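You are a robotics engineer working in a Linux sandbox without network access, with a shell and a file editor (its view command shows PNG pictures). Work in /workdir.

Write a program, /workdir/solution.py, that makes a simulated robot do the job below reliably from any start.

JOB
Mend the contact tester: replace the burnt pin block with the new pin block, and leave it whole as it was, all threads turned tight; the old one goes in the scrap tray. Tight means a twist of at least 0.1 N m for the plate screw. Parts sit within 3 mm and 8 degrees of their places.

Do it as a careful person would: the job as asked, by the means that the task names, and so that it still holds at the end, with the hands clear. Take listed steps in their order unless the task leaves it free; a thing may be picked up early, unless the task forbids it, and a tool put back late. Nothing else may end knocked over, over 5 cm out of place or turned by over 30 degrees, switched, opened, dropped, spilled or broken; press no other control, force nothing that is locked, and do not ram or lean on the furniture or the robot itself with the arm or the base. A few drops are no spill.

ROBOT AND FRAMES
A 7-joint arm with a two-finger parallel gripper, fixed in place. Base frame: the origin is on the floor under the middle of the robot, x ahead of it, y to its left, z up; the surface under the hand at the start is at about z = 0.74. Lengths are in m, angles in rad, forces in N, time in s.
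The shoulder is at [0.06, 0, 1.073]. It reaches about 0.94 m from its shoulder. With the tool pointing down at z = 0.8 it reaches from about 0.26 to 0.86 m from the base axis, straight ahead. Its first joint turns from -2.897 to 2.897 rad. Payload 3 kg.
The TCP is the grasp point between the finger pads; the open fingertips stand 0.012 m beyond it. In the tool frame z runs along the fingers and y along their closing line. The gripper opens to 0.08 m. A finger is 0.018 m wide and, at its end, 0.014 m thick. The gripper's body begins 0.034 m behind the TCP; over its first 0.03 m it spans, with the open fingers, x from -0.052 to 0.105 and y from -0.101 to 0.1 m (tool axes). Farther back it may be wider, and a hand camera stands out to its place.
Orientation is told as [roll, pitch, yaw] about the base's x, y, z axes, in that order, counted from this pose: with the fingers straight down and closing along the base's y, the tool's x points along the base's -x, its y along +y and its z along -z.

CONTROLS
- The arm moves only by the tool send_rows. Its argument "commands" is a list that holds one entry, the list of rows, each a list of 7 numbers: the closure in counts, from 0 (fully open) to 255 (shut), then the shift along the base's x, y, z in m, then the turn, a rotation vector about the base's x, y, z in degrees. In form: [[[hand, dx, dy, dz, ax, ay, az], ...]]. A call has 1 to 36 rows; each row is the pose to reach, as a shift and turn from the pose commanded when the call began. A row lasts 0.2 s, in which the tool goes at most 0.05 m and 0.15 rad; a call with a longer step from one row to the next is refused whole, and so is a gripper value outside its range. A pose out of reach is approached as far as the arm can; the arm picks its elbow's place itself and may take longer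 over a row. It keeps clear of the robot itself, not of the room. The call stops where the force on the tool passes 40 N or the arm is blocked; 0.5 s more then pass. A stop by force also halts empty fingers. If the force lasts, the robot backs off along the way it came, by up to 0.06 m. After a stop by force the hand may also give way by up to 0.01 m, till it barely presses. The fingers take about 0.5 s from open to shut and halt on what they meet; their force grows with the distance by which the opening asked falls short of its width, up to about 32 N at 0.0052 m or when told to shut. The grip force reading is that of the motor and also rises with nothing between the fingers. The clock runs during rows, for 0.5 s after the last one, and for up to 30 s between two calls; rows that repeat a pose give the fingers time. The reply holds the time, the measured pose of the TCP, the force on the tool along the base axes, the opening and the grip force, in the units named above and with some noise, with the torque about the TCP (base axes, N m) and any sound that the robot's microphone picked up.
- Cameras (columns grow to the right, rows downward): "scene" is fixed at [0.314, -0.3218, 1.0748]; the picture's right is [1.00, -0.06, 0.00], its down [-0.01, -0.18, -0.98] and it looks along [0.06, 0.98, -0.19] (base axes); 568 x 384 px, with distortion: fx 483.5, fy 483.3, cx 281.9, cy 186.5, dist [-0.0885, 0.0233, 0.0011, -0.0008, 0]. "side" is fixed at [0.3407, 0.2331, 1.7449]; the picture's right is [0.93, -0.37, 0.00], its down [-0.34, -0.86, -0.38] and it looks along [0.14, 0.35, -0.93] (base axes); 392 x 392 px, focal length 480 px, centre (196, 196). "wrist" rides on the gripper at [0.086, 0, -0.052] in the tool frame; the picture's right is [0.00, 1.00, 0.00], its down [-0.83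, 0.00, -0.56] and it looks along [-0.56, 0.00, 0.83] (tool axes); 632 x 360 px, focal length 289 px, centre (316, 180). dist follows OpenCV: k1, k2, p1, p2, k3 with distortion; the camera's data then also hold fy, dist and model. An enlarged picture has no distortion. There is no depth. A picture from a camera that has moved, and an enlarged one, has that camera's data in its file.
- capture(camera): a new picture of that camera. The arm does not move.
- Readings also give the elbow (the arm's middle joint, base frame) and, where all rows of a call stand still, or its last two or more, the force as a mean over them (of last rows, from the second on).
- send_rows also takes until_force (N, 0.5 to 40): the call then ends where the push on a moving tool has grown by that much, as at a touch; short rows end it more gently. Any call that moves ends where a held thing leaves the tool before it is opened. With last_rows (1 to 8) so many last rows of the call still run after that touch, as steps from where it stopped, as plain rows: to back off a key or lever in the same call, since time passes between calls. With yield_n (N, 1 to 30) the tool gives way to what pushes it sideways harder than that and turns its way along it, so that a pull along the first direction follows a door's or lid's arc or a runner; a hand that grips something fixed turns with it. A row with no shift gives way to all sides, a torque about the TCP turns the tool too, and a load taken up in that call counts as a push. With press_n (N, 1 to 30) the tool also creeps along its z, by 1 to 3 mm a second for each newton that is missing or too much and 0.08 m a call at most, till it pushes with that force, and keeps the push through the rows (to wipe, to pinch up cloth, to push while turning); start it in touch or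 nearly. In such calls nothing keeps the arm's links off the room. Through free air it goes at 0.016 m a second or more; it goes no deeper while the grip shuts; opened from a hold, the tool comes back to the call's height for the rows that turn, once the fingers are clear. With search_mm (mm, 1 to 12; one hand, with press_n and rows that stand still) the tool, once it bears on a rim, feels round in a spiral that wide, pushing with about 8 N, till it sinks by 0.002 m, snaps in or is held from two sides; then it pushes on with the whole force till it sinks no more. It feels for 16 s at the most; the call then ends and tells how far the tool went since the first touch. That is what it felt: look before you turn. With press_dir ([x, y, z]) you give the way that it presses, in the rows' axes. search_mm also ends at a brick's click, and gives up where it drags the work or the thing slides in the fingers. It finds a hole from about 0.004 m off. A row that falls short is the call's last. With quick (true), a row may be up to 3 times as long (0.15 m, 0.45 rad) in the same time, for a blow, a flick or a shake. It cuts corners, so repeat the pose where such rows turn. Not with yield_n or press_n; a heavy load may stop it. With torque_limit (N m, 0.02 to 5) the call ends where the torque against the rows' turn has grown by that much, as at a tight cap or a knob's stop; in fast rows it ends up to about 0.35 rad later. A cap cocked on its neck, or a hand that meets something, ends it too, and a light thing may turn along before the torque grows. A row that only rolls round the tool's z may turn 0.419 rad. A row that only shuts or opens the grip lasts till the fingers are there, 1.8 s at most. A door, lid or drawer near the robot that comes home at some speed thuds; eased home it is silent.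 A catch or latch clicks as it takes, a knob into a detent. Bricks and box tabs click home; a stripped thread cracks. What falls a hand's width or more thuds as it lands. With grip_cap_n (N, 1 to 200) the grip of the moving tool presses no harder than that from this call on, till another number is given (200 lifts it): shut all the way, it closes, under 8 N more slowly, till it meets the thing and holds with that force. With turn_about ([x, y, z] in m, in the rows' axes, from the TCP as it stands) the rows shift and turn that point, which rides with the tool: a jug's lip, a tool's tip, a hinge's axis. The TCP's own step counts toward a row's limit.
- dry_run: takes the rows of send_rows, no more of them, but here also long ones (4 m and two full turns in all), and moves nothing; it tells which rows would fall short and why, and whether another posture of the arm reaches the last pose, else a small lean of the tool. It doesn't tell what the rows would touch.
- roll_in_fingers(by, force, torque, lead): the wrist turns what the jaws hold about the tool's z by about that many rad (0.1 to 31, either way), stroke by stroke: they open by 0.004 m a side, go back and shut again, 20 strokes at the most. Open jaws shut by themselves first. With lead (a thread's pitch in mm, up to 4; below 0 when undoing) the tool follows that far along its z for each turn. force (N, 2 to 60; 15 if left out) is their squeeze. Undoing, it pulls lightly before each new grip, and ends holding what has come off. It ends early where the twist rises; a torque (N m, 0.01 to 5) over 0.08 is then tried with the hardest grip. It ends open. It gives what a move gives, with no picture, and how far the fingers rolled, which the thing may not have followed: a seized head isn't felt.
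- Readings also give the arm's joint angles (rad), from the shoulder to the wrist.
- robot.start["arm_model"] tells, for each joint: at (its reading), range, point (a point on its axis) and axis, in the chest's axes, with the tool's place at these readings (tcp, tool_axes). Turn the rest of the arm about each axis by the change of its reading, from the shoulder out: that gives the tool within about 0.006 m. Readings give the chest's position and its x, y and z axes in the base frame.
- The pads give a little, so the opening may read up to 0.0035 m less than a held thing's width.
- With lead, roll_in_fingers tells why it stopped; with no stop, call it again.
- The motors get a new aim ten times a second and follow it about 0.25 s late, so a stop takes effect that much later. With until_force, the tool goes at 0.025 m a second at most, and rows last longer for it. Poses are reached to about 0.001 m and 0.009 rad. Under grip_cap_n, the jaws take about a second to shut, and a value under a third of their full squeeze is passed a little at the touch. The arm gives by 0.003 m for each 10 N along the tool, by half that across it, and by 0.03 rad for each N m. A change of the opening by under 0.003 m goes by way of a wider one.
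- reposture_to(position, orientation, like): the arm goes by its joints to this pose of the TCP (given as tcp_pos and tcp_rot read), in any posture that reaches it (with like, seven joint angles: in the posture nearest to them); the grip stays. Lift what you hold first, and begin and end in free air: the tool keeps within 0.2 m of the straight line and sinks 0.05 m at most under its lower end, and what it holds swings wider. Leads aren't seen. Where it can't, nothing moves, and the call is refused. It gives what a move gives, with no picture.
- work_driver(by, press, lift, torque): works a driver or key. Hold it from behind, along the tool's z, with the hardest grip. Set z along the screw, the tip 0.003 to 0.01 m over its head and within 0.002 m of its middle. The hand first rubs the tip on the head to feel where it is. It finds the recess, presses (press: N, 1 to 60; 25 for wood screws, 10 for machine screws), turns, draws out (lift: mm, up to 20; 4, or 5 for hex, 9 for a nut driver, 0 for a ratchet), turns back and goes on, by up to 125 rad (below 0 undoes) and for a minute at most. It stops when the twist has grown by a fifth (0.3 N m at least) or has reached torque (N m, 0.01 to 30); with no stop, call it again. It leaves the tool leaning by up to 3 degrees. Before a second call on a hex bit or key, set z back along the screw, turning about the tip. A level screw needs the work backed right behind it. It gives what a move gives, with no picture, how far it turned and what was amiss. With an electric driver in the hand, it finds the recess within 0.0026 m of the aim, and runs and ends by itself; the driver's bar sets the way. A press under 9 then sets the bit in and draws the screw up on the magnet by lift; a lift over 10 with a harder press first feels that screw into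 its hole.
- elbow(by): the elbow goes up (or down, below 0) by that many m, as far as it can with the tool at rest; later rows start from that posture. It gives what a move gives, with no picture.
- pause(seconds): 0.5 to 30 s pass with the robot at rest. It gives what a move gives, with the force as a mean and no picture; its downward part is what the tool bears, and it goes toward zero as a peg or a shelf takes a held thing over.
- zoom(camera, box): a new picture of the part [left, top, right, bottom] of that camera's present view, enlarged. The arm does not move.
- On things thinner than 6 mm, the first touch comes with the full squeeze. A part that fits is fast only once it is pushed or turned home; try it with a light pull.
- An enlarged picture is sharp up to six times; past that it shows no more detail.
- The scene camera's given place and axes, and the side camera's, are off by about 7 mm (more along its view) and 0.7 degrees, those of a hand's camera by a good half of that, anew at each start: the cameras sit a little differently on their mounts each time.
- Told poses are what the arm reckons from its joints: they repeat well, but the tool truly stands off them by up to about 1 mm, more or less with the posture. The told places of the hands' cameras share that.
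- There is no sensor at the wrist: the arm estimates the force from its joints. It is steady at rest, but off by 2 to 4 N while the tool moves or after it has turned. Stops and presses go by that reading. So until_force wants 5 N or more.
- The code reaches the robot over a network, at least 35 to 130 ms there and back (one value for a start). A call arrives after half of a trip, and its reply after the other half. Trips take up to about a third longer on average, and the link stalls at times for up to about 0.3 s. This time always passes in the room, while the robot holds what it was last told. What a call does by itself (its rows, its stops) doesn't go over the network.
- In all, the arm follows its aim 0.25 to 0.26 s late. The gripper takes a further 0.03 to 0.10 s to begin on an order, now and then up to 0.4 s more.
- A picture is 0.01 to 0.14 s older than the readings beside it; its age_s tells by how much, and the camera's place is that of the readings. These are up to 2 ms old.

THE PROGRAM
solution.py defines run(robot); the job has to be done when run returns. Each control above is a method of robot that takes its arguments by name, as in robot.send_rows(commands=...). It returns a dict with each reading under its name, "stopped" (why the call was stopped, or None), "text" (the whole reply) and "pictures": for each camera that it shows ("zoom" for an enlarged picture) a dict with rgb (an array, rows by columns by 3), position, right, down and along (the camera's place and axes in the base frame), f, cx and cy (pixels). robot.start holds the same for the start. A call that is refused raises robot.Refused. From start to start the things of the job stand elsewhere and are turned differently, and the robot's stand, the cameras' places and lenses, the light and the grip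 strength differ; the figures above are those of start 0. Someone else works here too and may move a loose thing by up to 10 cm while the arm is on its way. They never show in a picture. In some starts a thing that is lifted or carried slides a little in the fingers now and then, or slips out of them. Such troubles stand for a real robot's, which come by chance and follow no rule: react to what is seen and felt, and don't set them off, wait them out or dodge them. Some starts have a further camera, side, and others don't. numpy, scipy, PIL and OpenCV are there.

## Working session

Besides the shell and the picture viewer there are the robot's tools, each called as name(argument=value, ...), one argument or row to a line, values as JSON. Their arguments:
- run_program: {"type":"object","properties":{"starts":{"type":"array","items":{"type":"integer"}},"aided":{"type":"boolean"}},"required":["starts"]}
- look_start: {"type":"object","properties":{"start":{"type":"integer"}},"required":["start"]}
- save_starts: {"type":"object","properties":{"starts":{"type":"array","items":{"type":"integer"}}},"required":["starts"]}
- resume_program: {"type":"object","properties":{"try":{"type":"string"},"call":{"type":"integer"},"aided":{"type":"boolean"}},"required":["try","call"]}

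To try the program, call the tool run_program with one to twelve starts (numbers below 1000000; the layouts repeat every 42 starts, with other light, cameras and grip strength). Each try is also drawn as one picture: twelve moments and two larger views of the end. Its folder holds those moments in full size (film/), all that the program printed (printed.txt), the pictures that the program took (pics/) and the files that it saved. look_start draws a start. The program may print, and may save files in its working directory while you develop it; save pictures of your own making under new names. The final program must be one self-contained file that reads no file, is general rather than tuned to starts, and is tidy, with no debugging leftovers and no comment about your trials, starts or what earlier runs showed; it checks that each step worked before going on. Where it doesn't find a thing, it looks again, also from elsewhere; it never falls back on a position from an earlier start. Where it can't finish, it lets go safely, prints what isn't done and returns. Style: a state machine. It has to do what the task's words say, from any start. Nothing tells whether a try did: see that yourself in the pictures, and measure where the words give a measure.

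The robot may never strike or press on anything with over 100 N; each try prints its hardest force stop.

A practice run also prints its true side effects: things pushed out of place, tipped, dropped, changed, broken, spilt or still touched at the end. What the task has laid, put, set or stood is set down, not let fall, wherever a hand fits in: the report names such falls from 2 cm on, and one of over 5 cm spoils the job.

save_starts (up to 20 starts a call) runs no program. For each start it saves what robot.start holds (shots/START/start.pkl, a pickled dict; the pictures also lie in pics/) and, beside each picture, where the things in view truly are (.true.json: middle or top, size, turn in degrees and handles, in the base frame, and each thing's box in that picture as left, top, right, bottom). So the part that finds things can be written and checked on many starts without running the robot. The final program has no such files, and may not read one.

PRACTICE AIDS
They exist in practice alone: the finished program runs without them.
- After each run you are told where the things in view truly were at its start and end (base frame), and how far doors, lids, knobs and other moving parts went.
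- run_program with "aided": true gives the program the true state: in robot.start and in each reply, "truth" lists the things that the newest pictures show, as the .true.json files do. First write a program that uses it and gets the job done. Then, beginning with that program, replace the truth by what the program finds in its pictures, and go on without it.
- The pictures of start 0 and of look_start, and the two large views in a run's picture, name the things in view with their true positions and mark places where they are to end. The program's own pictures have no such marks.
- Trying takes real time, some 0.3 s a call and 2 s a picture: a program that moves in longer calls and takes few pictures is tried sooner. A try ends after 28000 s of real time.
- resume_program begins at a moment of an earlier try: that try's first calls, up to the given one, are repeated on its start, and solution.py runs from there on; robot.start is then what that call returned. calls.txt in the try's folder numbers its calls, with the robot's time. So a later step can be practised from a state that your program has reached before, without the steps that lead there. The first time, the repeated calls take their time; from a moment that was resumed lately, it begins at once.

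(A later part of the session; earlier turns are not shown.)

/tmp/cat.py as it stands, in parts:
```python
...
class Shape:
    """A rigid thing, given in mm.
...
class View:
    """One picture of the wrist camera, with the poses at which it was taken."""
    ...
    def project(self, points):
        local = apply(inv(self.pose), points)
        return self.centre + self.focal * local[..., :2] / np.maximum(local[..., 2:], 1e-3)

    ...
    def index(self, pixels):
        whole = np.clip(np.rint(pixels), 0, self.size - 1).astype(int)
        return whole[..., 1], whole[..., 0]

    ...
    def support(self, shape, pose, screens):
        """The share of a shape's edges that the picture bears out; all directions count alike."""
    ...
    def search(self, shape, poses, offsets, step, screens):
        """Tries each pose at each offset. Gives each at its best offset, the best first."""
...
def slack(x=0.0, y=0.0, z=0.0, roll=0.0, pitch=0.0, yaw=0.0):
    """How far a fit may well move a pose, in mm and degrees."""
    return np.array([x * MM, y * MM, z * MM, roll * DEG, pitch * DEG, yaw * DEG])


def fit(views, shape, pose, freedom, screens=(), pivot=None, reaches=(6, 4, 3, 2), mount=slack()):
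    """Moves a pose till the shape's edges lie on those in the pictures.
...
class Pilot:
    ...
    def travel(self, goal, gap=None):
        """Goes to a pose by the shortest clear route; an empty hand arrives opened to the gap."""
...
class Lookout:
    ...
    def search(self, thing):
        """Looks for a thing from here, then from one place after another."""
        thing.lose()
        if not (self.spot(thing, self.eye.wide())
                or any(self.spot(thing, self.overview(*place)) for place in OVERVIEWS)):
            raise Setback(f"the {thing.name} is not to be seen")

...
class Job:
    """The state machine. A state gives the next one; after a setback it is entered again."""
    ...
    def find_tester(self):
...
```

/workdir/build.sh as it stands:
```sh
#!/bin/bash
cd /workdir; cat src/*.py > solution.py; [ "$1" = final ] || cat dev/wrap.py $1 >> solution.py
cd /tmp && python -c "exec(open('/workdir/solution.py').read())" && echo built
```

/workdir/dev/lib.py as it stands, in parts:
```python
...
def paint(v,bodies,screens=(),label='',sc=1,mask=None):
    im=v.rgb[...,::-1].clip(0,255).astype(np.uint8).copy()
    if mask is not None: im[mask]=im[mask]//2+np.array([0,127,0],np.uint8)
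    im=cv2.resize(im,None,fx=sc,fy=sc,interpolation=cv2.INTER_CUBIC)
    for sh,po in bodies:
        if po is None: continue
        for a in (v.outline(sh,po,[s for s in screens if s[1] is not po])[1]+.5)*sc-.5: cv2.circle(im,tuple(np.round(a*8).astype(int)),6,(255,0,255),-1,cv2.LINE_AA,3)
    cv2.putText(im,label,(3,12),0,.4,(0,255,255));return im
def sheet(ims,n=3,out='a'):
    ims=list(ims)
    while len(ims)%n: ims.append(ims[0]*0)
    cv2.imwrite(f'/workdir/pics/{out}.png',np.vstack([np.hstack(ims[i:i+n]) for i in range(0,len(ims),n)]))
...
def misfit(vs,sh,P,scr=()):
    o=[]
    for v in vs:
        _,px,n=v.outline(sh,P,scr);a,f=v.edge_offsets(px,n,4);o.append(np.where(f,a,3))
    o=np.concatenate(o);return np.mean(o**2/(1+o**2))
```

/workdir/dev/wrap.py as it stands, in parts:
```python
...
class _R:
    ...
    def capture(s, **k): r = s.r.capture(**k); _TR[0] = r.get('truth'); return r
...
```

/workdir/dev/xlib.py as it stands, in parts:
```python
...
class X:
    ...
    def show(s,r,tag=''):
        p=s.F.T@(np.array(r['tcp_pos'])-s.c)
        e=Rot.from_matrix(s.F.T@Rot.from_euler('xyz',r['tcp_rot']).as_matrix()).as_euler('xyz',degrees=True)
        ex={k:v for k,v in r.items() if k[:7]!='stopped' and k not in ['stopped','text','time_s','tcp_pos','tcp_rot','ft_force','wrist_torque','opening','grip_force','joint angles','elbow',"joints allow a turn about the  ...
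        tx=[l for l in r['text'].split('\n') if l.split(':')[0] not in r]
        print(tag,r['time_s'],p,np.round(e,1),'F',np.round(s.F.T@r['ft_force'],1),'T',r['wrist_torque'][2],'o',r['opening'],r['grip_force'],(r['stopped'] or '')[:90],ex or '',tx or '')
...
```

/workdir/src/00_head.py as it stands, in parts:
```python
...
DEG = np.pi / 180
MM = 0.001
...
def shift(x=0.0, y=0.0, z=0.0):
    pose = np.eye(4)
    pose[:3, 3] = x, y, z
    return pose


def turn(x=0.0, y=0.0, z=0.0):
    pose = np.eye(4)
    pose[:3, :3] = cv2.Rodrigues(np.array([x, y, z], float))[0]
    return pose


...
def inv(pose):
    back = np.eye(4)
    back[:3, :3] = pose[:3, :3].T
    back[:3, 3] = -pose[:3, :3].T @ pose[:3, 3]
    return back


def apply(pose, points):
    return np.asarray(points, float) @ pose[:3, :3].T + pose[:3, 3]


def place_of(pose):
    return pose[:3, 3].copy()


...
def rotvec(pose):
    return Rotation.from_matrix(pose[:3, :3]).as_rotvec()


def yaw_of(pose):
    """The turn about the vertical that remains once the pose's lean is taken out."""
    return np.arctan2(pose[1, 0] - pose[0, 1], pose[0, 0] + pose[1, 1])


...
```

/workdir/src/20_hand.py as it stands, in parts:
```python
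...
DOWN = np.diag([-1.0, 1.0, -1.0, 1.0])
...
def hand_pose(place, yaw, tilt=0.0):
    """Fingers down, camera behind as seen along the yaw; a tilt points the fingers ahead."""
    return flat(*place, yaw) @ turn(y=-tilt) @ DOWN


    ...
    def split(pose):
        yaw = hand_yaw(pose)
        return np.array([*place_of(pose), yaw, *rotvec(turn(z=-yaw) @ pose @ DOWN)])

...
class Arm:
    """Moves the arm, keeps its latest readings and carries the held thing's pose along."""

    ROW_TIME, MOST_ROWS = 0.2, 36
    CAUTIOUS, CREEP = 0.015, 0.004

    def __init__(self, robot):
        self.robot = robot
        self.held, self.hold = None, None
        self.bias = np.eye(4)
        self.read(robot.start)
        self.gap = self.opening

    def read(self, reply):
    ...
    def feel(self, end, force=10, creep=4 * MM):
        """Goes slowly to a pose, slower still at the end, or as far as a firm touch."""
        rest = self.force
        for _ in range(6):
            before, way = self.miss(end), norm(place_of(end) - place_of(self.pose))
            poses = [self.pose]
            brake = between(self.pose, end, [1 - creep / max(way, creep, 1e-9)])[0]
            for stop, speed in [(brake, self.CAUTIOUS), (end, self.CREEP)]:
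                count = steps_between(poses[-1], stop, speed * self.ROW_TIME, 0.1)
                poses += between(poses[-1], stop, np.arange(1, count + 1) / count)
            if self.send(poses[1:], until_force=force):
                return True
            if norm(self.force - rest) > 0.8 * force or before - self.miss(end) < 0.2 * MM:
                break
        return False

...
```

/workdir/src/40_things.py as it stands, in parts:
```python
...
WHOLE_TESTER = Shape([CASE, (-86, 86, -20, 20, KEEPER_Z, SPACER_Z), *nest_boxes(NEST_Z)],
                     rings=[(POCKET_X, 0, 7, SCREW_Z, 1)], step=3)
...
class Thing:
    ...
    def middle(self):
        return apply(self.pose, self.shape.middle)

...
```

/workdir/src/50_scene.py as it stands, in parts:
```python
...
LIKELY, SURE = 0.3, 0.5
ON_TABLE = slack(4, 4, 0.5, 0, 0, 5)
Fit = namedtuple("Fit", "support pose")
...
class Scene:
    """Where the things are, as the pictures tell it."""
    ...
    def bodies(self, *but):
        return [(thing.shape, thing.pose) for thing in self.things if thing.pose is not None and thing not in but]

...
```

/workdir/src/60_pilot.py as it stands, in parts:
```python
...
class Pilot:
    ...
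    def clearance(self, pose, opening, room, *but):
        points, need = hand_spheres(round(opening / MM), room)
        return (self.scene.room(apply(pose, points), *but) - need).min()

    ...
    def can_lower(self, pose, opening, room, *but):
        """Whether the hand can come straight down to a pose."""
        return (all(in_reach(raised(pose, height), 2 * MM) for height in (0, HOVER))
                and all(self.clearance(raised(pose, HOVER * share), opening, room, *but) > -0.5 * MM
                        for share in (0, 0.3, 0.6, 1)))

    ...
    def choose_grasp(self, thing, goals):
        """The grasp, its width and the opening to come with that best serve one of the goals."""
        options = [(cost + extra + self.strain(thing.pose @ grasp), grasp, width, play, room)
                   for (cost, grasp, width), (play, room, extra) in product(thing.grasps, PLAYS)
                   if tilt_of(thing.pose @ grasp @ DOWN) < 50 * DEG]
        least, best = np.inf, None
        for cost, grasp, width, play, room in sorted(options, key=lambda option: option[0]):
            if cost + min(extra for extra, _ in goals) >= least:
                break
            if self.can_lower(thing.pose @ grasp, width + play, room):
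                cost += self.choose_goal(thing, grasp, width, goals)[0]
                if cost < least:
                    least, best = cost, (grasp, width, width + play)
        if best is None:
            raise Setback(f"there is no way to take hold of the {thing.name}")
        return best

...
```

```bash
cd /workdir && python - <<'E'
def sub(p,*pairs):
    s=open('src/'+p).read()
    for a,b in pairs:
        assert s.count(a)==1,(p,a,s.count(a)); s=s.replace(a,b)
    open('src/'+p,'w').write(s)
sub('60_pilot.py',("            if self.can_lower(thing.pose @ grasp, width + play, room):\n","            pose = thing.pose @ grasp\n            if self.can_lower(pose, width + play, room) and self.clearance(pose, width, 0, thing) > -0.5 * MM:\n"))
sub('50_scene.py',("ON_TABLE = slack(4, 4, 0.5, 0, 0, 5)","ON_TABLE = slack(4, 4, yaw=5)"))
sub('20_hand.py',("for stop, speed in [(brake, self.CAUTIOUS), (end, self.CREEP)]:","for stop, speed in [(brake, self.RISE if rising else self.SINK), (end, self.CREEP)]:"),
 ("        rest = self.force\n","        rest, rising = self.force, end[2, 3] > self.pose[2, 3] + 5 * MM\n"),("CAUTIOUS, CREEP = 0.015, 0.004","RISE, SINK, CREEP = 0.025, 0.015, 0.004"))
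E
cat > dev/ed.py <<'E'
def sub(p,*pairs):
    import glob
    p=glob.glob('/workdir/src/'+p+'*')[0]; s=open(p).read()
    for a,b in pairs:
        assert s.count(a)==1,(p,a,s.count(a)); s=s.replace(a,b)
    open(p,'w').write(s)
def cut(p,a,b,new):
    import glob
    p=glob.glob('/workdir/src/'+p+'*')[0]; s=open(p).read()
    assert s.count(a)==1,(a,s.count(a)); i=s.index(a); j=s.index(b,i+1) if b else len(s)
    open(p,'w').write(s[:i]+new+s[j:])
E
cat >> dev/lib.py <<'E'
def load(run,n):
    d=pickle.load(open(glob.glob(f'/workdir/runs/{run}/v{n:03d}.pkl')[0],'rb')); v=View(d['picture'],d['mount'],d['tint'],d['opening']); v.d=d; v.n=n
    S=Scene()
    for t in S.things: t.pose=d['poses'].get(t.name)
    return v,S
E
cat > dev/show.py <<'E'
from lib import *
# show.py run n n n ... [run n ...]; overlay = poses believed BEFORE the picture; negative n = no overlay
ims=[]
for a in sys.argv[1:]:
    if '_' in a or '*' in a: run=a.replace('_','_start'); continue
    v,S=load(run,abs(int(a))); ims.append(paint(v,S.bodies() if int(a)>0 else [],S.bodies(),run+' '+a))
sheet(ims,min(3,len(ims)))
E
./build.sh; grep -E '^ *[0-9.]+ [A-Z]' runs/016_start37/log.txt | grep -v PIC | cut -c1-170 | head -38;  cd dev; python show.py 016_37 -22 -23 33 34 24 44
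```

```text
built
   2.4 FIT 1 tester 0.74 [513.5 437.1 738.2] y-45.3 l[0. 0.]
   2.4 FIT 1 tester 0.74 [514.  437.4 737.9] y-44.9 l[0. 0.]
   2.4 FIT 1 tester 0.20 [571.3 463.1 746.3] y-45.3 l[0. 0.]
   2.4 FIND_TESTER => STATE MAP_TABLE cpu1.2
   7.1 FIT 3 rack 0.79 [202.4  69.5   1.5] y0.5 l[0. 0.]
   7.1 FIT 3 rack 0.14 [ 96.8 -17.9   1.8] y-102.8 l[0. 0.]
   7.1 FIT 3 scrap tray 0.69 [199.4 -61.9   1.7] y176.8 l[0. 0.]
   7.1 FIT 3 leaflet 0.55 [-76.9  91.2   7. ] y-0.7 l[60.5 -0.7]
   7.1 FIT 3 leaflet 0.14 [-48.8  38.4   6.8] y-149.9 l[-52.4 -30.3]
   7.1 FIT 3 leaflet 0.23 [-68.7 216.8   6.9] y156.5 l[-55.5  24.1]
   7.1 FIT 3 screw stand 0.69 [-194.8   29.9    1.8] y-180.0 l[0. 0.]
   7.1 FIT 3 screw stand 0.08 [138.1 146.4   1.8] y72.1 l[0. 0.]
   7.1 FIT 3 screw stand 0.38 [-176.9   47.8    1.8] y90.2 l[0. 0.]
   7.1 FIT 3 screw stand 0.25 [ -72.6 -160.2    1.8] y95.6 l[0. 0.]
   7.1 FIT 3 screw stand 0.20 [157.3  71.3   1.8] y107.1 l[0. 0.]
   7.1 MAP_TABLE => STATE CALIBRATE cpu4.2
  28.2 CALIBRATE => STATE FIND_NEW_BLOCK cpu2.6
  33.8 FIT 9 driver rack 0.78 [202.9  70.1  -0.2] y0.1 l[0. 0.]
  33.8 FIT 9 leaflet 0.56 [-77.9  90.5   5.5] y-1.3 l[60.5 -1.4]
  33.8 FIT 9 screw stand 0.70 [-194.9   29.1    0.1] y179.9 l[0. 0.]
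  33.8 FIT 10 scrap tray 0.97 [200.9 -59.9  -1. ] y175.9 l[0. 0.]
  33.8 FIT 11 new pin block 0.00 [151.7 130.7   0.2] y149.0 l[0. 0.]
  33.8 FIT 11 new pin block 0.56 [ -68.8 -158.9    0.2] y116.6 l[0. 0.]
  33.8 FIT 11 new pin block 0.33 [-168.5   26.6    0.2] y-179.8 l[0. 0.]
  33.8 FIT 11 new pin block 0.42 [116.6  83.9   0.2] y85.6 l[0. 0.]
  33.8 FIT 11 new pin block 0.29 [169.3 -57.1   0.2] y174.8 l[0. 0.]
  33.8 FIT 12 new pin block 0.68 [ -75.1 -163.     0.2] y124.7 l[0. 0.]
  33.8 FIND_NEW_BLOCK => STATE SET_TO_UNDO cpu4.4
  45.3 FIT 13 driver rack 0.92 [202.5  69.8   0. ] y-0.1 l[0. 0.]
  45.3 FIT 14 driver rack 0.90 [202.4  69.8  -0.3] y0.1 l[0. 0.]
  45.3 FIT 14 electric driver 0.87 [203.4  71.1   5.5] y89.5 l[ 0.7 -0.2]
  45.3 LOCATE ('[202.1  70.7   5.7] y90.4 l[0.6 0.2]', 'red', '[202.4  69.8  -0.2] y0.0 l[0. 0.]') cpu0.7
  51.7 FIT 15 driver rack 0.91 [202.8  70.    0. ] y-0.1 l[0. 0.]
  51.7 FIT 16 driver rack 0.88 [201.7  69.5  -0.3] y0.1 l[0. 0.]
  51.7 FIT 16 electric driver 0.86 [202.4  70.5   5.2] y89.7 l[ 0.5 -0. ]
  51.7 LOCATE ('[202.   70.6   5.3] y90.3 l[0.4 0.2]', 'red', '[202.   70.1  -0.6] y-0.0 l[0. 0.]') cpu0.9
  74.8 FIT 17 driver rack 0.92 [202.6  69.9  -0.3] y-0.0 l[0. 0.]
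  74.8 FIT 18 driver rack 0.90 [202.2  69.9  -0.4] y0.1 l[0. 0.]
```

View /workdir/pics/a.png

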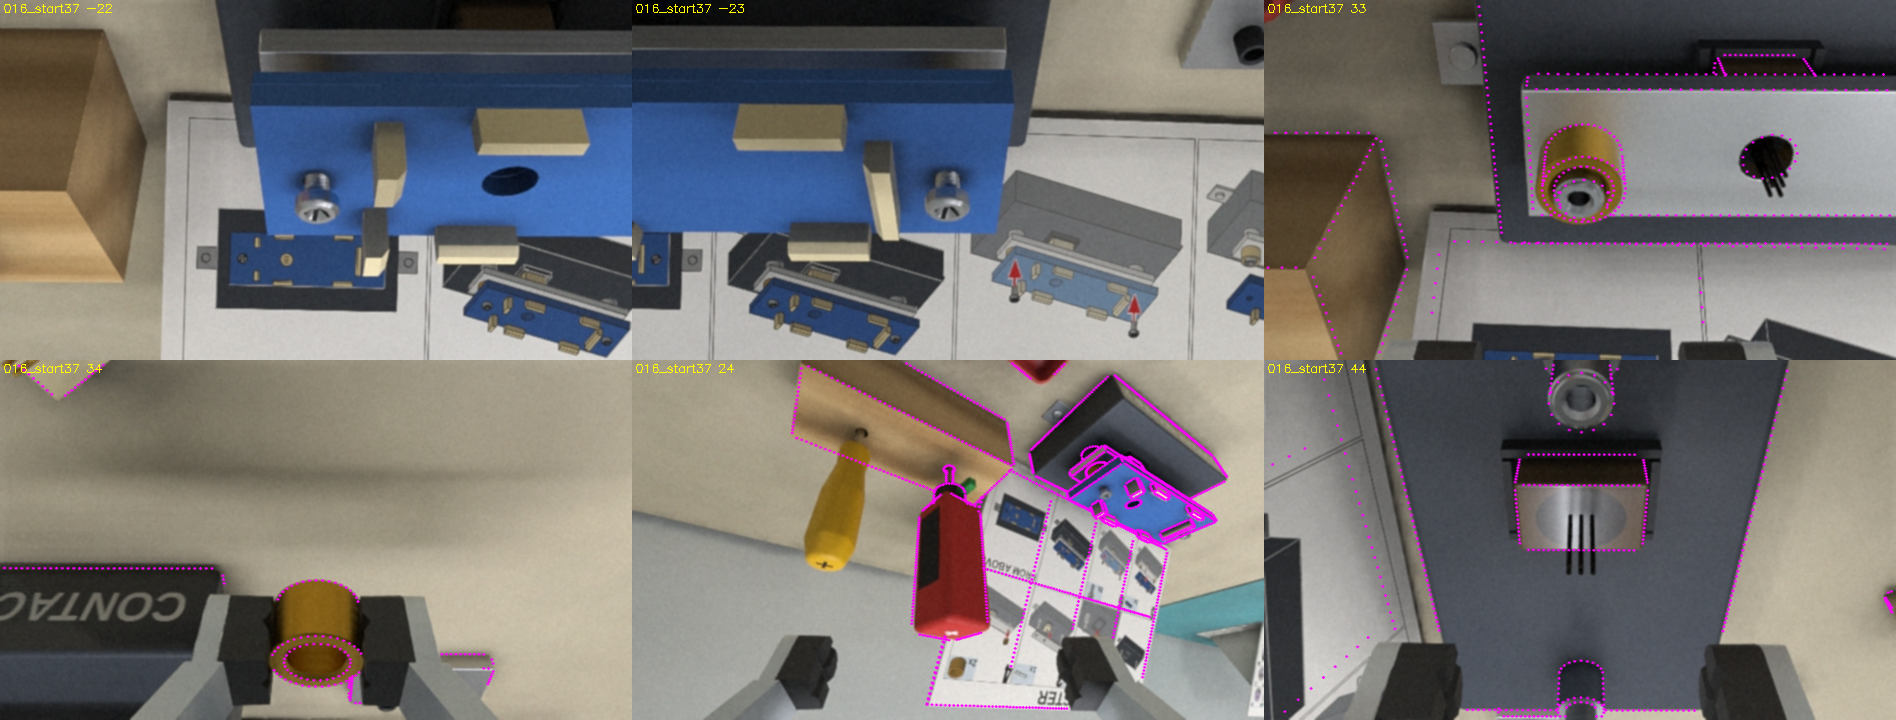

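run_program(
  starts=[37,38,4],
  aided=true,
)

```text
start 37: the program ran to its end; ended at 485 s after 252 calls; force stops 0; side effects: none; picture: runs/017_start37/film.png
truly, at the start (base frame, m): new pin block middle [0.346, 0.375, 0.758], turned -100.0 degrees; keeper plate middle [0.514, 0.436, 0.8], turned -45.0 degrees; brass spacer middle [0.463, 0.487, 0.811], turned -45.0 degrees; nest plate middle [0.514, 0.436, 0.831], turned -45.0 degrees; plate screw middle [0.463, 0.487, 0.822], turned -45.0 degrees; plate screw middle [0.565, 0.385, 0.822], turned -45.0 degrees; burnt pin block middle [0.531, 0.42, 0.798], turned -45.0 degrees; scrap tray top [0.613, 0.252, 0.744], turned -49.0 degrees; electric cross screwdriver middle [0.706, 0.342, 0.899], turned -45.0 degrees; scrap tray middle [0.613, 0.252, 0.752], turned -49.0 degrees; way bar (green end pushed in: it drives in; red: o middle [0.703, 0.339, 0.848], slid to 0.005 (shut -0.005, open 0.005); electric cross screwdriver shaft middle [0.707, 0.342, 0.795], turned to 0.0 degrees (shut 0.0, open 360.0); cross screwdriver middle [0.768, 0.282, 0.841], turned -45.0 degrees; leaflet middle [0.586, 0.611, 0.873], turned -48.0 degrees
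truly, at the end (base frame, m): new pin block middle [0.346, 0.375, 0.758], turned -100.0 degrees; keeper plate middle [0.225, 0.457, 0.744], turned -45.0 degrees; brass spacer middle [0.281, 0.514, 0.747], turned -38.0 degrees; brass spacer middle [0.338, 0.458, 0.747], turned -45.0 degrees; nest plate middle [0.451, 0.231, 0.752], turned -45.0 degrees; plate screw middle [0.399, 0.282, 0.75], turned -168.0 degrees; burnt pin block middle [0.531, 0.42, 0.798], turned -45.0 degrees; scrap tray top [0.613, 0.252, 0.744], turned -49.0 degrees; scrap tray middle [0.613, 0.252, 0.752], turned -49.0 degrees; leaflet middle [0.586, 0.611, 0.873], turned -48.0 degrees; electric cross screwdriver middle [0.71, 0.344, 0.899], turned 128.0 degrees; screw stand middle [0.397, 0.595, 0.749], turned -45.0 degrees; cross screwdriver middle [0.768, 0.282, 0.841], turned -45.0 degrees
truly, parts that move: way bar (green end pushed in: it drives in; red: o slides from -5 (shut) to 5 (open) mm: 5 at the start, -5 to 5 on the way, 5 at the end; electric cross screwdriver shaft turns from 0 (shut) to 360 (open) degrees: 0 at the start, 0 to 7725.5 on the way, 7725.5 at the end
Trying to put the burnt pin block in the scrap tray: the fingers did not close on the burnt pin block.
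Trying to put the burnt pin block in the scrap tray: the fingers did not close on the burnt pin block.
Trying to put the burnt pin block in the scrap tray: the fingers did not close on the burnt pin block.
Trying to put the burnt pin block in the scrap tray: the fingers did not close on the burnt pin block.
Trying to put the burnt pin block in the scrap tray: the fingers did not close on the burnt pin block.
Trying to put the burnt pin block in the scrap tray: the fingers did not close on the burnt pin block.
Not done: put the burnt pin block in the scrap tray; fit the new pin block, the keeper plate, the spacers and the nest plate; tighten the plate screws; put the driver back as it stood; inspect the work.
sim 485 real 476 cpu 27 pics 49

start 38: the program ran to its end; ended at 825 s after 478 calls; force stops 0; side effects: none; picture: runs/017_start38/film.png
truly, at the start (base frame, m): new pin block middle [0.944, 0.075, 0.758], turned 93.0 degrees; keeper plate middle [0.822, 0.145, 0.8], turned -90.0 degrees; brass spacer middle [0.822, 0.217, 0.811], turned -90.0 degrees; nest plate middle [0.822, 0.145, 0.831], turned -90.0 degrees; burnt pin block middle [0.822, 0.121, 0.798], turned -90.0 degrees; scrap tray top [0.762, -0.055, 0.744], turned -94.0 degrees
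truly, at the end (base frame, m): new pin block middle [0.944, 0.075, 0.758], turned 93.0 degrees; keeper plate middle [0.712, 0.365, 0.744], turned -90.0 degrees; brass spacer middle [0.573, 0.067, 0.747], turned -78.0 degrees; brass spacer middle [0.573, 0.144, 0.747], turned -90.0 degrees; nest plate middle [0.672, 0.145, 0.752], turned -90.0 degrees; plate screw middle [0.672, 0.217, 0.75], turned 135.0 degrees; plate screw middle [0.672, 0.073, 0.75], turned 149.0 degrees; burnt pin block middle [0.822, 0.121, 0.798], turned -90.0 degrees; scrap tray top [0.762, -0.055, 0.744], turned -94.0 degrees; scrap tray middle [0.762, -0.055, 0.752], turned -94.0 degrees; way bar (green end pushed in: it drives in; red: o middle [0.898, -0.059, 0.848], slid to 0.005 (shut -0.005, open 0.005); electric cross screwdriver middle [0.895, -0.06, 0.899], turned 91.0 degrees; screw stand middle [0.852, 0.34, 0.749], turned -90.0 degrees; cross screwdriver middle [0.892, -0.144, 0.841], turned -90.0 degrees; leaflet middle [1.16, 0.24, 0.873], turned -88.0 degrees
truly, parts that move: way bar (green end pushed in: it drives in; red: o slides from -5 (shut) to 5 (open) mm: 5 at the start, -5 to 5 on the way, 5 at the end; electric cross screwdriver shaft turns from 0 (shut) to 360 (open) degrees: 0 at the start, 0 to 7391.1 on the way, 7391 at the end
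Trying to take off the nest plate, the spacers and the keeper plate: the first spacer does not go down to its place.
Trying to take off the nest plate, the spacers and the keeper plate: the first spacer does not go down to its place.
Trying to take off the nest plate, the spacers and the keeper plate: the second spacer does not go down to its place.
Trying to put the burnt pin block in the scrap tray: the fingers did not close on the burnt pin block.
Trying to put the burnt pin block in the scrap tray: the fingers did not close on the burnt pin block.
Trying to put the burnt pin block in the scrap tray: the fingers did not close on the burnt pin block.
Trying to put the burnt pin block in the scrap tray: the fingers did not close on the burnt pin block.
Trying to put the burnt pin block in the scrap tray: the fingers did not close on the burnt pin block.
Trying to put the burnt pin block in the scrap tray: the fingers did not close on the burnt pin block.
Not done: put the burnt pin block in the scrap tray; fit the new pin block, the keeper plate, the spacers and the nest plate; tighten the plate screws; put the driver back as it stood; inspect the work.
sim 825 real 860 cpu 34 pics 76

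start 4: the program ran to its end; ended at 466 s after 254 calls; force stops 0; side effects: none; picture: runs/017_start4/film.png
truly, at the start (base frame, m): new pin block middle [0.516, 0.537, 0.758], turned -7.0 degrees; keeper plate middle [0.585, 0.578, 0.8], turned -45.0 degrees; brass spacer middle [0.534, 0.629, 0.811], turned -45.0 degrees; nest plate middle [0.585, 0.578, 0.831], turned -45.0 degrees; plate screw middle [0.534, 0.629, 0.822], turned -45.0 degrees; burnt pin block middle [0.601, 0.561, 0.798], turned -45.0 degrees; scrap tray top [0.684, 0.394, 0.744], turned -49.0 degrees
truly, at the end (base frame, m): new pin block middle [0.516, 0.537, 0.758], turned -7.0 degrees; keeper plate middle [0.582, 0.577, 0.814], turned -47.0 degrees; brass spacer middle [0.408, 0.6, 0.747], turned -46.0 degrees; brass spacer middle [0.579, 0.373, 0.747], turned -45.0 degrees; nest plate middle [0.451, 0.444, 0.752], turned -45.0 degrees; plate screw middle [0.4, 0.494, 0.75], turned -3.0 degrees; plate screw middle [0.501, 0.393, 0.75], turned -80.0 degrees; burnt pin block middle [0.601, 0.561, 0.798], turned -45.0 degrees; scrap tray top [0.684, 0.394, 0.744], turned -49.0 degrees; electric cross screwdriver middle [0.78, 0.485, 0.899], turned 136.0 degrees; way bar (green end pushed in: it drives in; red: o middle [0.783, 0.488, 0.848], slid to 0.005 (shut -0.005, open 0.005); scrap tray middle [0.684, 0.394, 0.752], turned -49.0 degrees; electric cross screwdriver shaft middle [0.778, 0.484, 0.795], turned to 8016.2 degrees (shut 0.0, open 360.0); cross screwdriver middle [0.838, 0.423, 0.841], turned -45.0 degrees; screw stand middle [0.468, 0.737, 0.749], turned -45.0 degrees
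truly, parts that move: way bar (green end pushed in: it drives in; red: o slides from -5 (shut) to 5 (open) mm: 5 at the start, -5 to 5 on the way, 5 at the end; electric cross screwdriver shaft turns from 0 (shut) to 360 (open) degrees: 0 at the start, 0 to 8016.2 on the way, 8016.2 at the end
Trying to take off the nest plate, the spacers and the keeper plate: the keeper plate is no longer in the fingers.
Trying to take off the nest plate, the spacers and the keeper plate: there is no way to take hold of the keeper plate.
Trying to take off the nest plate, the spacers and the keeper plate: there is no way to take hold of the keeper plate.
Trying to take off the nest plate, the spacers and the keeper plate: there is no way to take hold of the keeper plate.
Trying to take off the nest plate, the spacers and the keeper plate: there is no way to take hold of the keeper plate.
Trying to take off the nest plate, the spacers and the keeper plate: there is no way to take hold of the keeper plate.
Not done: take off the nest plate, the spacers and the keeper plate; put the burnt pin block in the scrap tray; fit the new pin block, the keeper plate, the spacers and the nest plate; tighten the plate screws; put the driver back as it stood; inspect the work.
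sim 466 real 491 cpu 27 pics 56
```

```bash
cd /workdir && grep -B16 -A16 -m1 SETBACK runs/017_start4/log.txt | cut -c1-230; echo; grep -B150 -m1 SETBACK runs/017_start38/log.txt | grep -v -e '  >' -e PIC | cut -c1-150 | tail -62 | head -36; cd dev; python show.py 017_4 -41 -42 -43
```

```text
 432.3   > [ -4.    0.  129.2] y180.0 l[0. 0.] 16  gap54
 436.3     [ -3.1  -0.3 128.8] y-179.9 l[ 0.1 -0.3] F [-4.3  0.9  1.3] T0.00 o53.8  
 436.3 PIC 47 f308 bias [0.7 0.1 0.1]
 436.3 FIT 47 keeper plate 0.94 [ 0.1 -0.  56. ] y0.0 l[0. 0.]
 436.3   > [ -3.9  -0.  129.2] y-180.0 l[0. 0.] 3  gap54
 437.7     [ -4.4   0.6 128.9] y179.9 l[-0.2  0.2] F [-2.6  1.5  0.2] T0.00 o53.8  
 437.7   > [-3.9 -0.  99.2] y-180.0 l[0. 0.] 11 {'until_force': 10} gap54
 440.5     [-4.  -0.1 99.3] y179.9 l[ 0.1 -0.2] F [ 0.  -0.8  0.8] T-0.05 o53.8  
 440.5   > [-3.9 -0.  69.2] y-180.0 l[0. 0.] 14 {'until_force': 10} gap54
 443.9     [-3.2 -0.1 69.2] y179.9 l[ 0.1 -0.2] F [-1.5 -0.5  0.3] T0.03 o53.8  
 443.9   > [-3.2 -0.1 69.2] y179.9 l[ 0.1 -0.2] 2  gap33
 445.0     [-4.   0.1 69.3] y-179.7 l[0.1 0.3] F [-0.2 -1.2 -0.1] T-0.08 o39.7  
 445.0   > [-4.   0.1 73.3] y-179.7 l[0.1 0.3] 7 {'until_force': 12} gap33
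 447.0     [-4.2 -0.1 72.9] y-179.7 l[0.1 0.3] F [ 0.4  1.6 -3. ] T-0.01 o39.7  
 447.0   > [ -4.    0.1 129.3] y-179.7 l[0.1 0.3] 13 {'until_force': 12} gap33
 450.4     [ -3.2   0.1 129.4] y-179.7 l[0.1 0.3] F [0.6 0.2 2.8] T0.06 o32.5  stopped in row 13: the held thing left the tool; the commanded pose is now the measured one
 450.4 SETBACK the keeper plate is no longer in the fingers
 450.4 PIC 48 f289 bias [ 0.5 -0.6  0.1]
 450.4   > [ -0.  -57.6 372.1] y90.0 l[-4.2  0. ] 16  gap2
 454.2     [  0.  -58.5 372.6] y89.8 l[-4. -0.] F [ 2.6 -1.8  2. ] T0.04 o1.3  
 454.2 PIC 49 f289 bias [ 0.7 -0.4 -0.3]
 454.2 FIT 49 keeper plate 0.00 [-138.6  175.2   -0.3] y177.4 l[0. 0.]
 454.2 FIT 49 keeper plate 0.09 [148.7 130.3  -0.3] y97.6 l[0. 0.]
 454.2 FIT 49 keeper plate 0.23 [-192.6   32.6   -0.3] y-5.4 l[0. 0.]
 454.2   > [  -0.  -142.4  347.4] y90.0 l[-24.2   0. ] 5  gap2
 456.8     [  -0.  -141.4  347.2] y90.1 l[-24.2   0. ] F [ 1.5 -2.3  1.5] T0.01 o1.3  
 456.8   > [  -0.  -141.4  347.2] y90.1 l[-24.2   0. ] 2  gap80
 458.1     [   0.1 -141.3  347.1] y90.1 l[-24.2   0. ] F [ 1.7 -1.9  1.3] T0.02 o79.8  
 458.1 PIC 50 f289 bias [ 1.  -0.1  0.1]
 458.1 FIT 50 keeper plate 0.54 [   0.2 -176.5   -0.3] y-176.0 l[0. 0.]
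 458.1 FIT 50 keeper plate 0.06 [-47.5 158.5  -0.3] y-22.4 l[0. 0.]
 458.1 FIT 50 keeper plate 0.30 [127.9  21.9  -0.3] y89.6 l[0. 0.]
 458.1 FIT 50 keeper plate 0.42 [-181.    97.8   -0.3] y-88.4 l[0. 0.]

 327.2     [ 71.8   0.  138.4] y90.1 l[-0.3 -0. ] F [-4.6  1.1  3.3] T0.09 o33.5  
 327.2 FIT 37 first spacer 0.58 [72.2 -0.1 64. ] y0.0 l[0. 0.]
 328.6     [ 72.2  -0.1 136.9] y89.8 l[0.2 0.4] F [-2.   0.9  3.5] T0.18 o33.5  
 331.4     [ 72.1  -0.5 107.2] y89.8 l[-0.  -0.3] F [-0.2 -0.1  0.8] T0.11 o33.5  
 334.7     [72.   0.7 78. ] y90.2 l[ 0.2 -0.2] F [-0.5 -0.4 -1.5] T0.00 o33.5  
 336.4     [71.9  0.7 78. ] y90.2 l[ 0.2 -0.2] F [-0.3 -0.1 -1.4] T-0.06 o19.8  
 338.4     [71.9  0.6 81.3] y90.2 l[ 0.2 -0.2] F [ 0.7  1.2 -1.1] T-0.20 o19.8  
 341.6     [ 72.1   0.5 138.1] y90.2 l[ 0.1 -0.2] F [ 0.1 -2.6  1. ] T0.16 o19.8  
 344.6     [ 159.9 -149.    73.4] y90.2 l[-0.   0.2] F [ 0.5 -2.8  1. ] T0.16 o19.8  
 344.6 FIT 38 first spacer 0.78 [ 160.4 -150.3   60.4] y0.2 l[0.1 0.1]
 344.6 HOLD first spacer [ 0.8 -0.1 -0.5] [-0.  -0.3 -0. ] origin [ 0.7 -0.1 -0.5]
 346.1     [ 160.  -148.7   73.8] y89.7 l[-0.1  0.1] F [ 0.  -2.8  1.1] T0.11 o19.8  
 350.9     [ 160.  -148.7   16.8] y90.2 l[-0.1  0. ] F [0.3 1.6 0.2] T0.08 o19.8  
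 352.1     [ 160.  -148.7   16.9] y89.7 l[-0.1  0. ] F [1.3 1.3 0. ] T0.19 o19.8  
 353.2     [ 159.7 -147.6   16. ] y90.2 l[-0.1  0. ] F [ 2.2  2.8 -0.7] T0.07 o19.8  
 354.4     [ 159.8 -148.2   17.1] y89.7 l[-0.6 -0.2] F [ 1.7  2.6 -1.8] T0.07 o19.8  
 357.0     [ 160.  -148.8   14.5] y90.2 l[-0.2 -0. ] F [-1.3 -0.9  1.8] T-0.02 o19.8  stopped in row 9: the force on the tool changed by as much as wa
 358.8     [ 160.  -148.5   14.5] y90.1 l[ 0.  -0.1] F [-0.3 -0.2  0.5] T-0.09 o19.8  stopped in row 5: the force on the tool changed by as much as wa
 360.8     [ 160.1 -149.7   17.9] y90.1 l[ 0.  -0.1] F [ 0.4  0.6 -1.1] T-0.09 o19.8  
 361.9     [ 159.5 -148.2   22.6] y90.1 l[ 0.  -0.1] F [-0.7  0.2 -0.1] T0.09 o19.8  
 361.9 FIT 39 first spacer 0.84 [ 159.3 -150.     9.3] y0.2 l[ 0. -0.]
 361.9 HOLD first spacer [ 0.2  0.1 -0.1] [-0.   0.4  0. ] origin [ 0.3  0.1 -0.1]
 363.5     [ 160.2 -145.9   22.6] y89.7 l[-0.1  0.3] F [-1.2 -0.3  1.6] T0.03 o19.8  
 364.9     [ 160.  -146.8   17.2] y90.2 l[ 0.2 -0.1] F [-0.2 -1.7  0.1] T0.22 o19.8  
 366.1     [ 159.9 -147.    15.9] y90.2 l[ 0.2 -0.1] F [-0.3 -1.7 -0.4] T0.24 o19.8  
 367.3     [ 159.9 -147.    15.9] y89.7 l[ 0.2 -0.1] F [-0.2 -2.1 -0.5] T0.16 o19.8  
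 368.4     [ 159.8 -147.    16.9] y89.7 l[ 0.2 -0.1] F [-0.5 -2.2 -0.6] T-0.05 o19.8  
 371.0     [ 160.  -146.7   14.2] y90.1 l[0.4 0. ] F [ 0.5 -0.1  0.8] T0.07 o19.8  stopped in row 9: the force on the tool changed by as much as was a
 372.8     [ 160.  -146.6   14.2] y90.1 l[0.4 0. ] F [-0.8  0.   0.2] T0.16 o19.8  stopped in row 5: the force on the tool changed by as much as was a
 374.8     [ 159.8 -146.7   18.1] y90.1 l[0.4 0. ] F [-0.1  0.7  0.2] T-0.21 o19.8  
 375.9     [ 159.6 -146.6   22.4] y90.1 l[0.4 0. ] F [ 0.1 -1.3  0.7] T-0.08 o19.8  
 375.9 FIT 40 first spacer 0.82 [ 159.8 -148.1    9. ] y0.1 l[0.1 0.1]
 375.9 HOLD first spacer [ 0.  0. -0.] [0.  0.3 0. ] origin [ 0.1  0.  -0. ]
 377.5     [ 160.2 -149.8   22.3] y90.1 l[0.4 0. ] F [-0.2 -0.1  0.9] T0.04 o19.8  
 378.6     [ 159.9 -150.3   16.1] y90.1 l[0.4 0. ] F [-1.  -0.2 -1.6] T0.13 o19.8  
 379.8     [ 160.5 -149.4   16.4] y90.0 l[ 0.7 -0.5] F [ 0.2 -0.3 -0.9] T0.09 o19.8  
```

View /workdir/runs/017_start4/film.png

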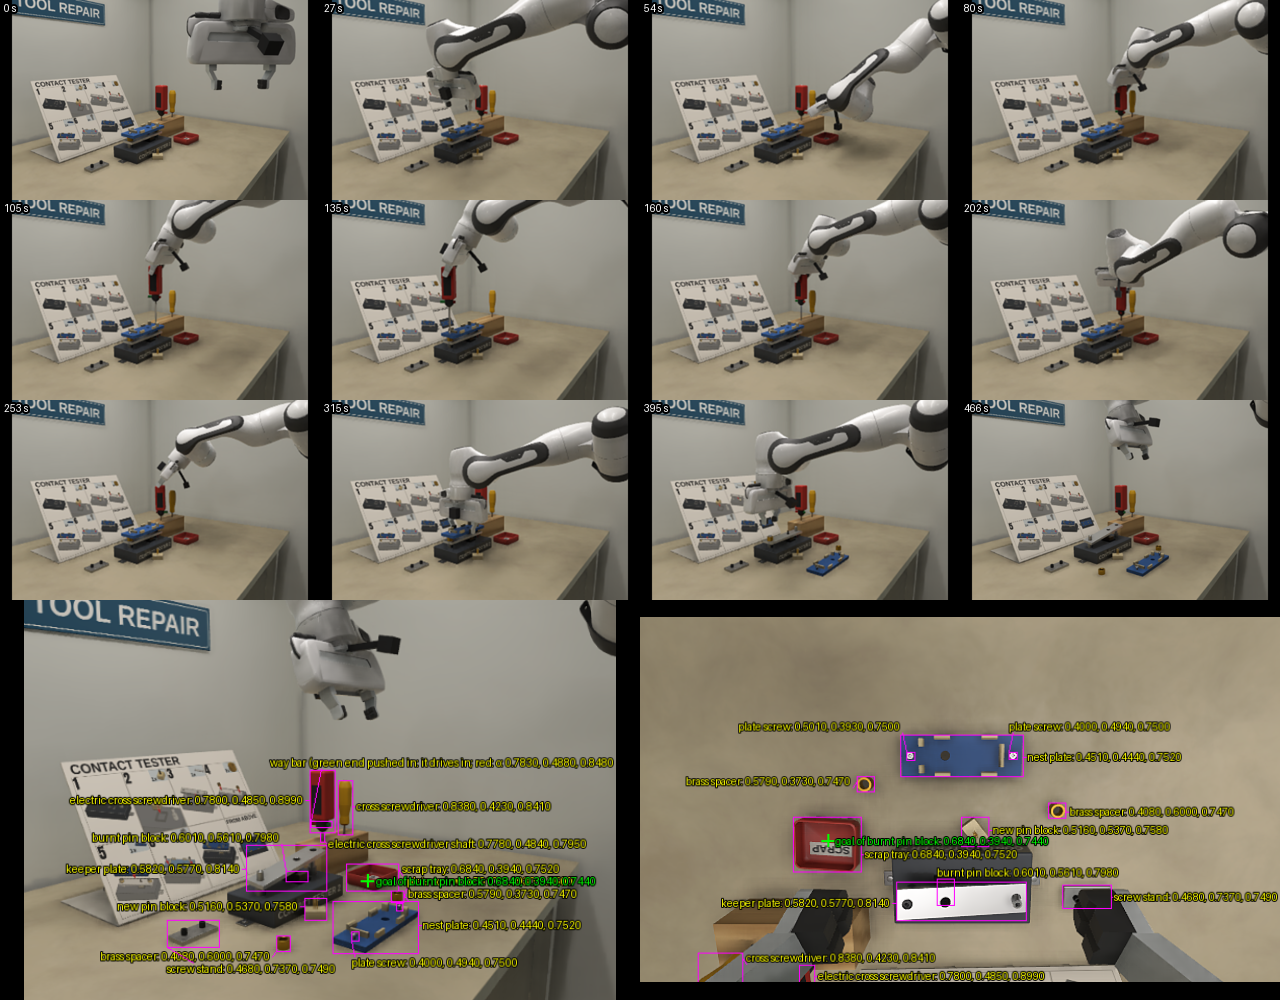

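```bash
cd /workdir && cat > dev/x1.py <<'E'
def run(robot):
    _J[0]=j=Job(_R(robot)); j.find_tester(); a=j.arm; T=j.scene.base.pose
    P=T@hand_pose((0,0,.19),90*DEG); j.pilot.travel(P); a.bias=np.eye(4)
    ref=[None]
    def rd(r): return shift(*r['tcp_pos'])@turn(*Rotation.from_euler('xyz',r['tcp_rot']).as_rotvec())@DOWN
    def f(p): q=inv(ref[0])@p; return ' '.join('%5.2f'%x for x in np.r_[(place_of(p)-place_of(ref[0]))/MM,rotvec(p@inv(ref[0]))/DEG])
    def go(d,n=1,pic=True,hold=0):
        rows=[[0,*(np.array(d[:3])*MM*(i+1)/n).tolist(),0,0,d[3]*(i+1)/n] for i in range(n)]
        r=robot.send_rows(commands=[rows+rows[-1:]*hold]); p=rd(r)
        if ref[0] is None: ref[0]=p
        o='%-16s tcp %s'%(d,f(p))
        if pic:
            v=View(robot.capture(camera='wrist')['pictures']['wrist'],np.eye(4),j.eye.tint,.08)
            if len(ref)==1: ref.append(fit([v],WHOLE_TESTER,T,slack(9,9,9,2,2,2),reaches=(24,16,10,6,3,2,2)))
            q=fit([v],WHOLE_TESTER,ref[1],slack(9,9,9,0,0,2),reaches=(4,3,2))
            o+=' | cam %s | err %s'%(f(v.tool),' '.join('%5.2f'%x for x in [*(place_of(q)-place_of(ref[1]))/MM,yaw_of(q@inv(ref[1]))/DEG]))
        print(o)
    go((0,0,0,0))
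    for i in range(4): go((0,0,0,0),pic=False)
    for d in [(0,0,-.3,0),(0,0,.3,0),(.3,0,0,0),(-.3,0,0,0),(0,0,0,.2),(0,0,0,-.2)]: go(d)
    go((0,0,-10,0),6);go((0,0,0,0),pic=False);go((0,0,10,0),6);go((0,0,0,0),pic=False)
    go((0,10,0,0),3,hold=4);go((0,0,0,0),pic=False);go((0,-10,0,0),3,hold=4);go((0,0,0,0),pic=False)
E
./build.sh dev/x1.py; grep PIC runs/016_start37/log.txt | tail -6
```

```text
built
 424.5 PIC 44 f503 bias [-0.7 -0.1  0.2]
 441.5 PIC 45 f505 bias [-1.2 -0.   0.3]
 458.7 PIC 46 f503 bias [-1.1  0.1  0.4]
 475.1 PIC 47 f503 bias [-1.3  0.   0.5]
 491.9 PIC 48 f502 bias [-1.  -0.   0.3]
 509.3 PIC 49 f505 bias [-1.2 -0.1  0.2]
```

run_program(
  starts=[37],
  aided=true,
)

```text
start 37: the program ran to its end; ended at 27 s after 33 calls; force stops 0; side effects: none; picture: runs/018_start37/film.png
truly, at the start (base frame, m): new pin block middle [0.346, 0.375, 0.758], turned -100.0 degrees; keeper plate middle [0.514, 0.436, 0.8], turned -45.0 degrees; brass spacer middle [0.463, 0.487, 0.811], turned -45.0 degrees; nest plate middle [0.514, 0.436, 0.831], turned -45.0 degrees; plate screw middle [0.463, 0.487, 0.822], turned -45.0 degrees; plate screw middle [0.565, 0.385, 0.822], turned -45.0 degrees; burnt pin block middle [0.531, 0.42, 0.798], turned -45.0 degrees; scrap tray top [0.613, 0.252, 0.744], turned -49.0 degrees; electric cross screwdriver middle [0.706, 0.342, 0.899], turned -45.0 degrees; scrap tray middle [0.613, 0.252, 0.752], turned -49.0 degrees; way bar (green end pushed in: it drives in; red: o middle [0.703, 0.339, 0.848], slid to 0.005 (shut -0.005, open 0.005); electric cross screwdriver shaft middle [0.707, 0.342, 0.795], turned to 0.0 degrees (shut 0.0, open 360.0); cross screwdriver middle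 [0.768, 0.282, 0.841], turned -45.0 degrees; leaflet middle [0.586, 0.611, 0.873], turned -48.0 degrees
truly, at the end (base frame, m): new pin block middle [0.346, 0.375, 0.758], turned -100.0 degrees; keeper plate middle [0.514, 0.436, 0.8], turned -45.0 degrees; brass spacer middle [0.463, 0.487, 0.811], turned -45.0 degrees; nest plate middle [0.514, 0.436, 0.831], turned -45.0 degrees; plate screw middle [0.463, 0.487, 0.822], turned -45.0 degrees; plate screw middle [0.565, 0.385, 0.822], turned -45.0 degrees; burnt pin block middle [0.531, 0.42, 0.798], turned -45.0 degrees; scrap tray top [0.613, 0.252, 0.744], turned -49.0 degrees; leaflet middle [0.586, 0.611, 0.873], turned -48.0 degrees; electric cross screwdriver middle [0.706, 0.342, 0.899], turned -45.0 degrees; way bar (green end pushed in: it drives in; red: o middle [0.703, 0.339, 0.848], slid to 0.005 (shut -0.005, open 0.005); electric cross screwdriver shaft middle [0.707, 0.342, 0.795], turned to 0.0 degrees (shut 0.0, open 360.0); screw stand middle [0.397, 0.595, 0.749], turned -45.0 degrees; scrap tray middle [0.613, 0.252, 0.752], turned -49.0 degrees; cross screwdriver middle [0.768, 0.282, 0.841], turned -45.0 degrees
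truly, parts that move: way bar (green end pushed in: it drives in; red: o slides from -5 (shut) to 5 (open) mm: 5 at the start, 5 to 5 on the way, 5 at the end; electric cross screwdriver shaft turns from 0 (shut) to 360 (open) degrees: 0 at the start, 0 to 0 on the way, 0 at the end
(0, 0, 0, 0)     tcp  0.00  0.00  0.00  0.00  0.00  0.00 | cam -1.23  0.23 -0.09  0.03  0.11  0.03 | err -0.04  0.10 -0.40 -0.04
(0, 0, 0, 0)     tcp  0.00  0.00  0.00  0.00  0.00  0.00
(0, 0, 0, 0)     tcp  0.00  0.00  0.00  0.00  0.00  0.00
(0, 0, 0, 0)     tcp  0.00  0.00  0.00  0.00  0.00 -0.06
(0, 0, 0, 0)     tcp  0.00  0.00  0.00  0.00  0.00 -0.06
(0, 0, -0.3, 0)  tcp  0.00  0.00  0.00  0.00  0.00  0.00 | cam -1.23  0.23 -0.10  0.02  0.12  0.03 | err -0.08  0.20 -0.70 -0.05
(0, 0, 0.3, 0)   tcp  0.00  0.00  0.00  0.00  0.00  0.00 | cam -1.23  0.23 -0.10  0.02  0.12  0.03 | err -0.05  0.15 -0.65 -0.06
(0.3, 0, 0, 0)   tcp  0.00  0.00  0.00  0.00  0.00  0.00 | cam -1.23  0.23 -0.10  0.02  0.12  0.03 | err -0.05  0.17 -0.65 -0.06
(-0.3, 0, 0, 0)  tcp  0.00  0.00  0.00  0.00  0.00  0.00 | cam -1.23  0.23 -0.10  0.02  0.12  0.03 | err -0.10  0.22 -0.84 -0.11
(0, 0, 0, 0.2)   tcp  0.10  0.00  0.00  0.00  0.00  0.52 | cam -0.99  0.31  0.23  0.05  0.12  0.55 | err  0.15  0.35 -0.19 -0.03
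(0, 0, 0, -0.2)  tcp  0.00  0.00  0.00  0.00  0.00  0.52 | cam -0.98  0.29  0.23  0.05  0.12  0.54 | err  0.25  0.15  0.35  0.02
(0, 0, -10, 0)   tcp -0.10  0.20 -10.50  0.00  0.00  0.52 | cam -0.90  0.16 -10.24  0.00  0.13  0.54 | err  0.46  0.02  0.27  0.08
(0, 0, 0, 0)     tcp -0.10  0.30 -10.20  0.00  0.00  0.52
(0, 0, 10, 0)    tcp -0.10  0.10  0.30  0.00  0.00  0.52 | cam -0.88  0.40  0.23  0.04  0.11  0.55 | err  0.35  0.28 -0.21  0.02
(0, 0, 0, 0)     tcp -0.10  0.10  0.10  0.00  0.00  0.52
(0, 10, 0, 0)    tcp -0.40 10.20  0.40  0.00  0.00  0.46 | cam -1.36 10.45  0.40  0.01  0.11  0.53 | err -0.40 -0.12 -0.56 -0.03
(0, 0, 0, 0)     tcp -0.40 10.30  0.40  0.04  0.04  0.52
(0, -10, 0, 0)   tcp  0.10  0.50 -0.10  0.04  0.04  0.52 | cam -0.68  0.69  0.11  0.04  0.12  0.54 | err  0.33  0.20 -0.15  0.03
(0, 0, 0, 0)     tcp  0.10  0.50 -0.20  0.04  0.04  0.52
```

```bash
cd /workdir
cd dev; cat > t8.py <<'E'
from lib import *
import re
def fits(run,name):
    for l in open(f'../runs/{run}/log.txt'):
        m=re.search(r'FIT (\d+) '+name+r' (\S+) \[([^\]]*)\]',l)
        if m and float(m[2])>.5: yield int(m[1]),float(m[3].split()[2])
G=[]
for run in ('016_start37','017_start37','017_start38','017_start4'):
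    for i,nm in enumerate(('first spacer','second spacer')):
        for n,z in fits(run,nm):
            v,S=load(run,n)
            if not v.d['held']: G.append([v,S.spacers[i].pose,S.bodies(S.spacers[i])])
print(len(G))
def mk(p): return Shape(rods=[(0,0,p[0],p[1],p[2])],rings=[(0,0,p[3],14,1)],step=1.5)
def cost(p):
    sh=mk(p); return np.mean([misfit([v],sh,fit([v],sh,P,slack(3,3),scr,reaches=(3,2)),scr) for v,P,scr in G])
p=np.array([10,0,14,7.2])
for g in G: g[1]=fit([g[0]],mk(p),g[1],slack(3,3),g[2],reaches=(10,6,3,2))
print(cost(p))
for it in range(3):
    for i in range(4):
        c=[p+np.eye(len(p))[i]*e*.4*.5**it for e in(-1,0,1)];m=[cost(q) for q in c];p=c[np.argmin(m)]
    print(p,min(m))
print(np.array([v.support(mk(p),fit([v],mk(p),P,slack(3,3),scr),scr) for v,P,scr in G]))
def crop(v,b,c):
    x,y=np.clip(v.project(c).astype(int),[79,60],[552,299]); return paint(v,b,sc=4)[y*4-240:y*4+240,x*4-316:x*4+316]
PINS=Shape(rods=[(x,y,.5,16,36) for x in(-1.27,1.27) for y in(-2.54,0,2.54)])
v,S=load('016_start37',44)
sheet([crop(g[0],[(mk(p),fit([g[0]],mk(p),g[1],slack(3,3),g[2]))],apply(g[1],(0,0,.007))) for g in G[:2]]+[crop(v,[(PINS,S.burnt.pose)],S.burnt.middle())])
E
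python t8.py
```

```text
15
0.42402258513323005
[10.4  0.4 14.   7.2] 0.1924895043626333
[10.4  0.6 14.2  7. ] 0.16624780094832295
[10.4  0.7 14.2  6.9] 0.15184507804276093
[0.97 0.92 0.92 0.98 0.96 0.87 0.91 0.96 0.95 0.99 0.94 0.97 0.87 0.94 0.9 ]
```

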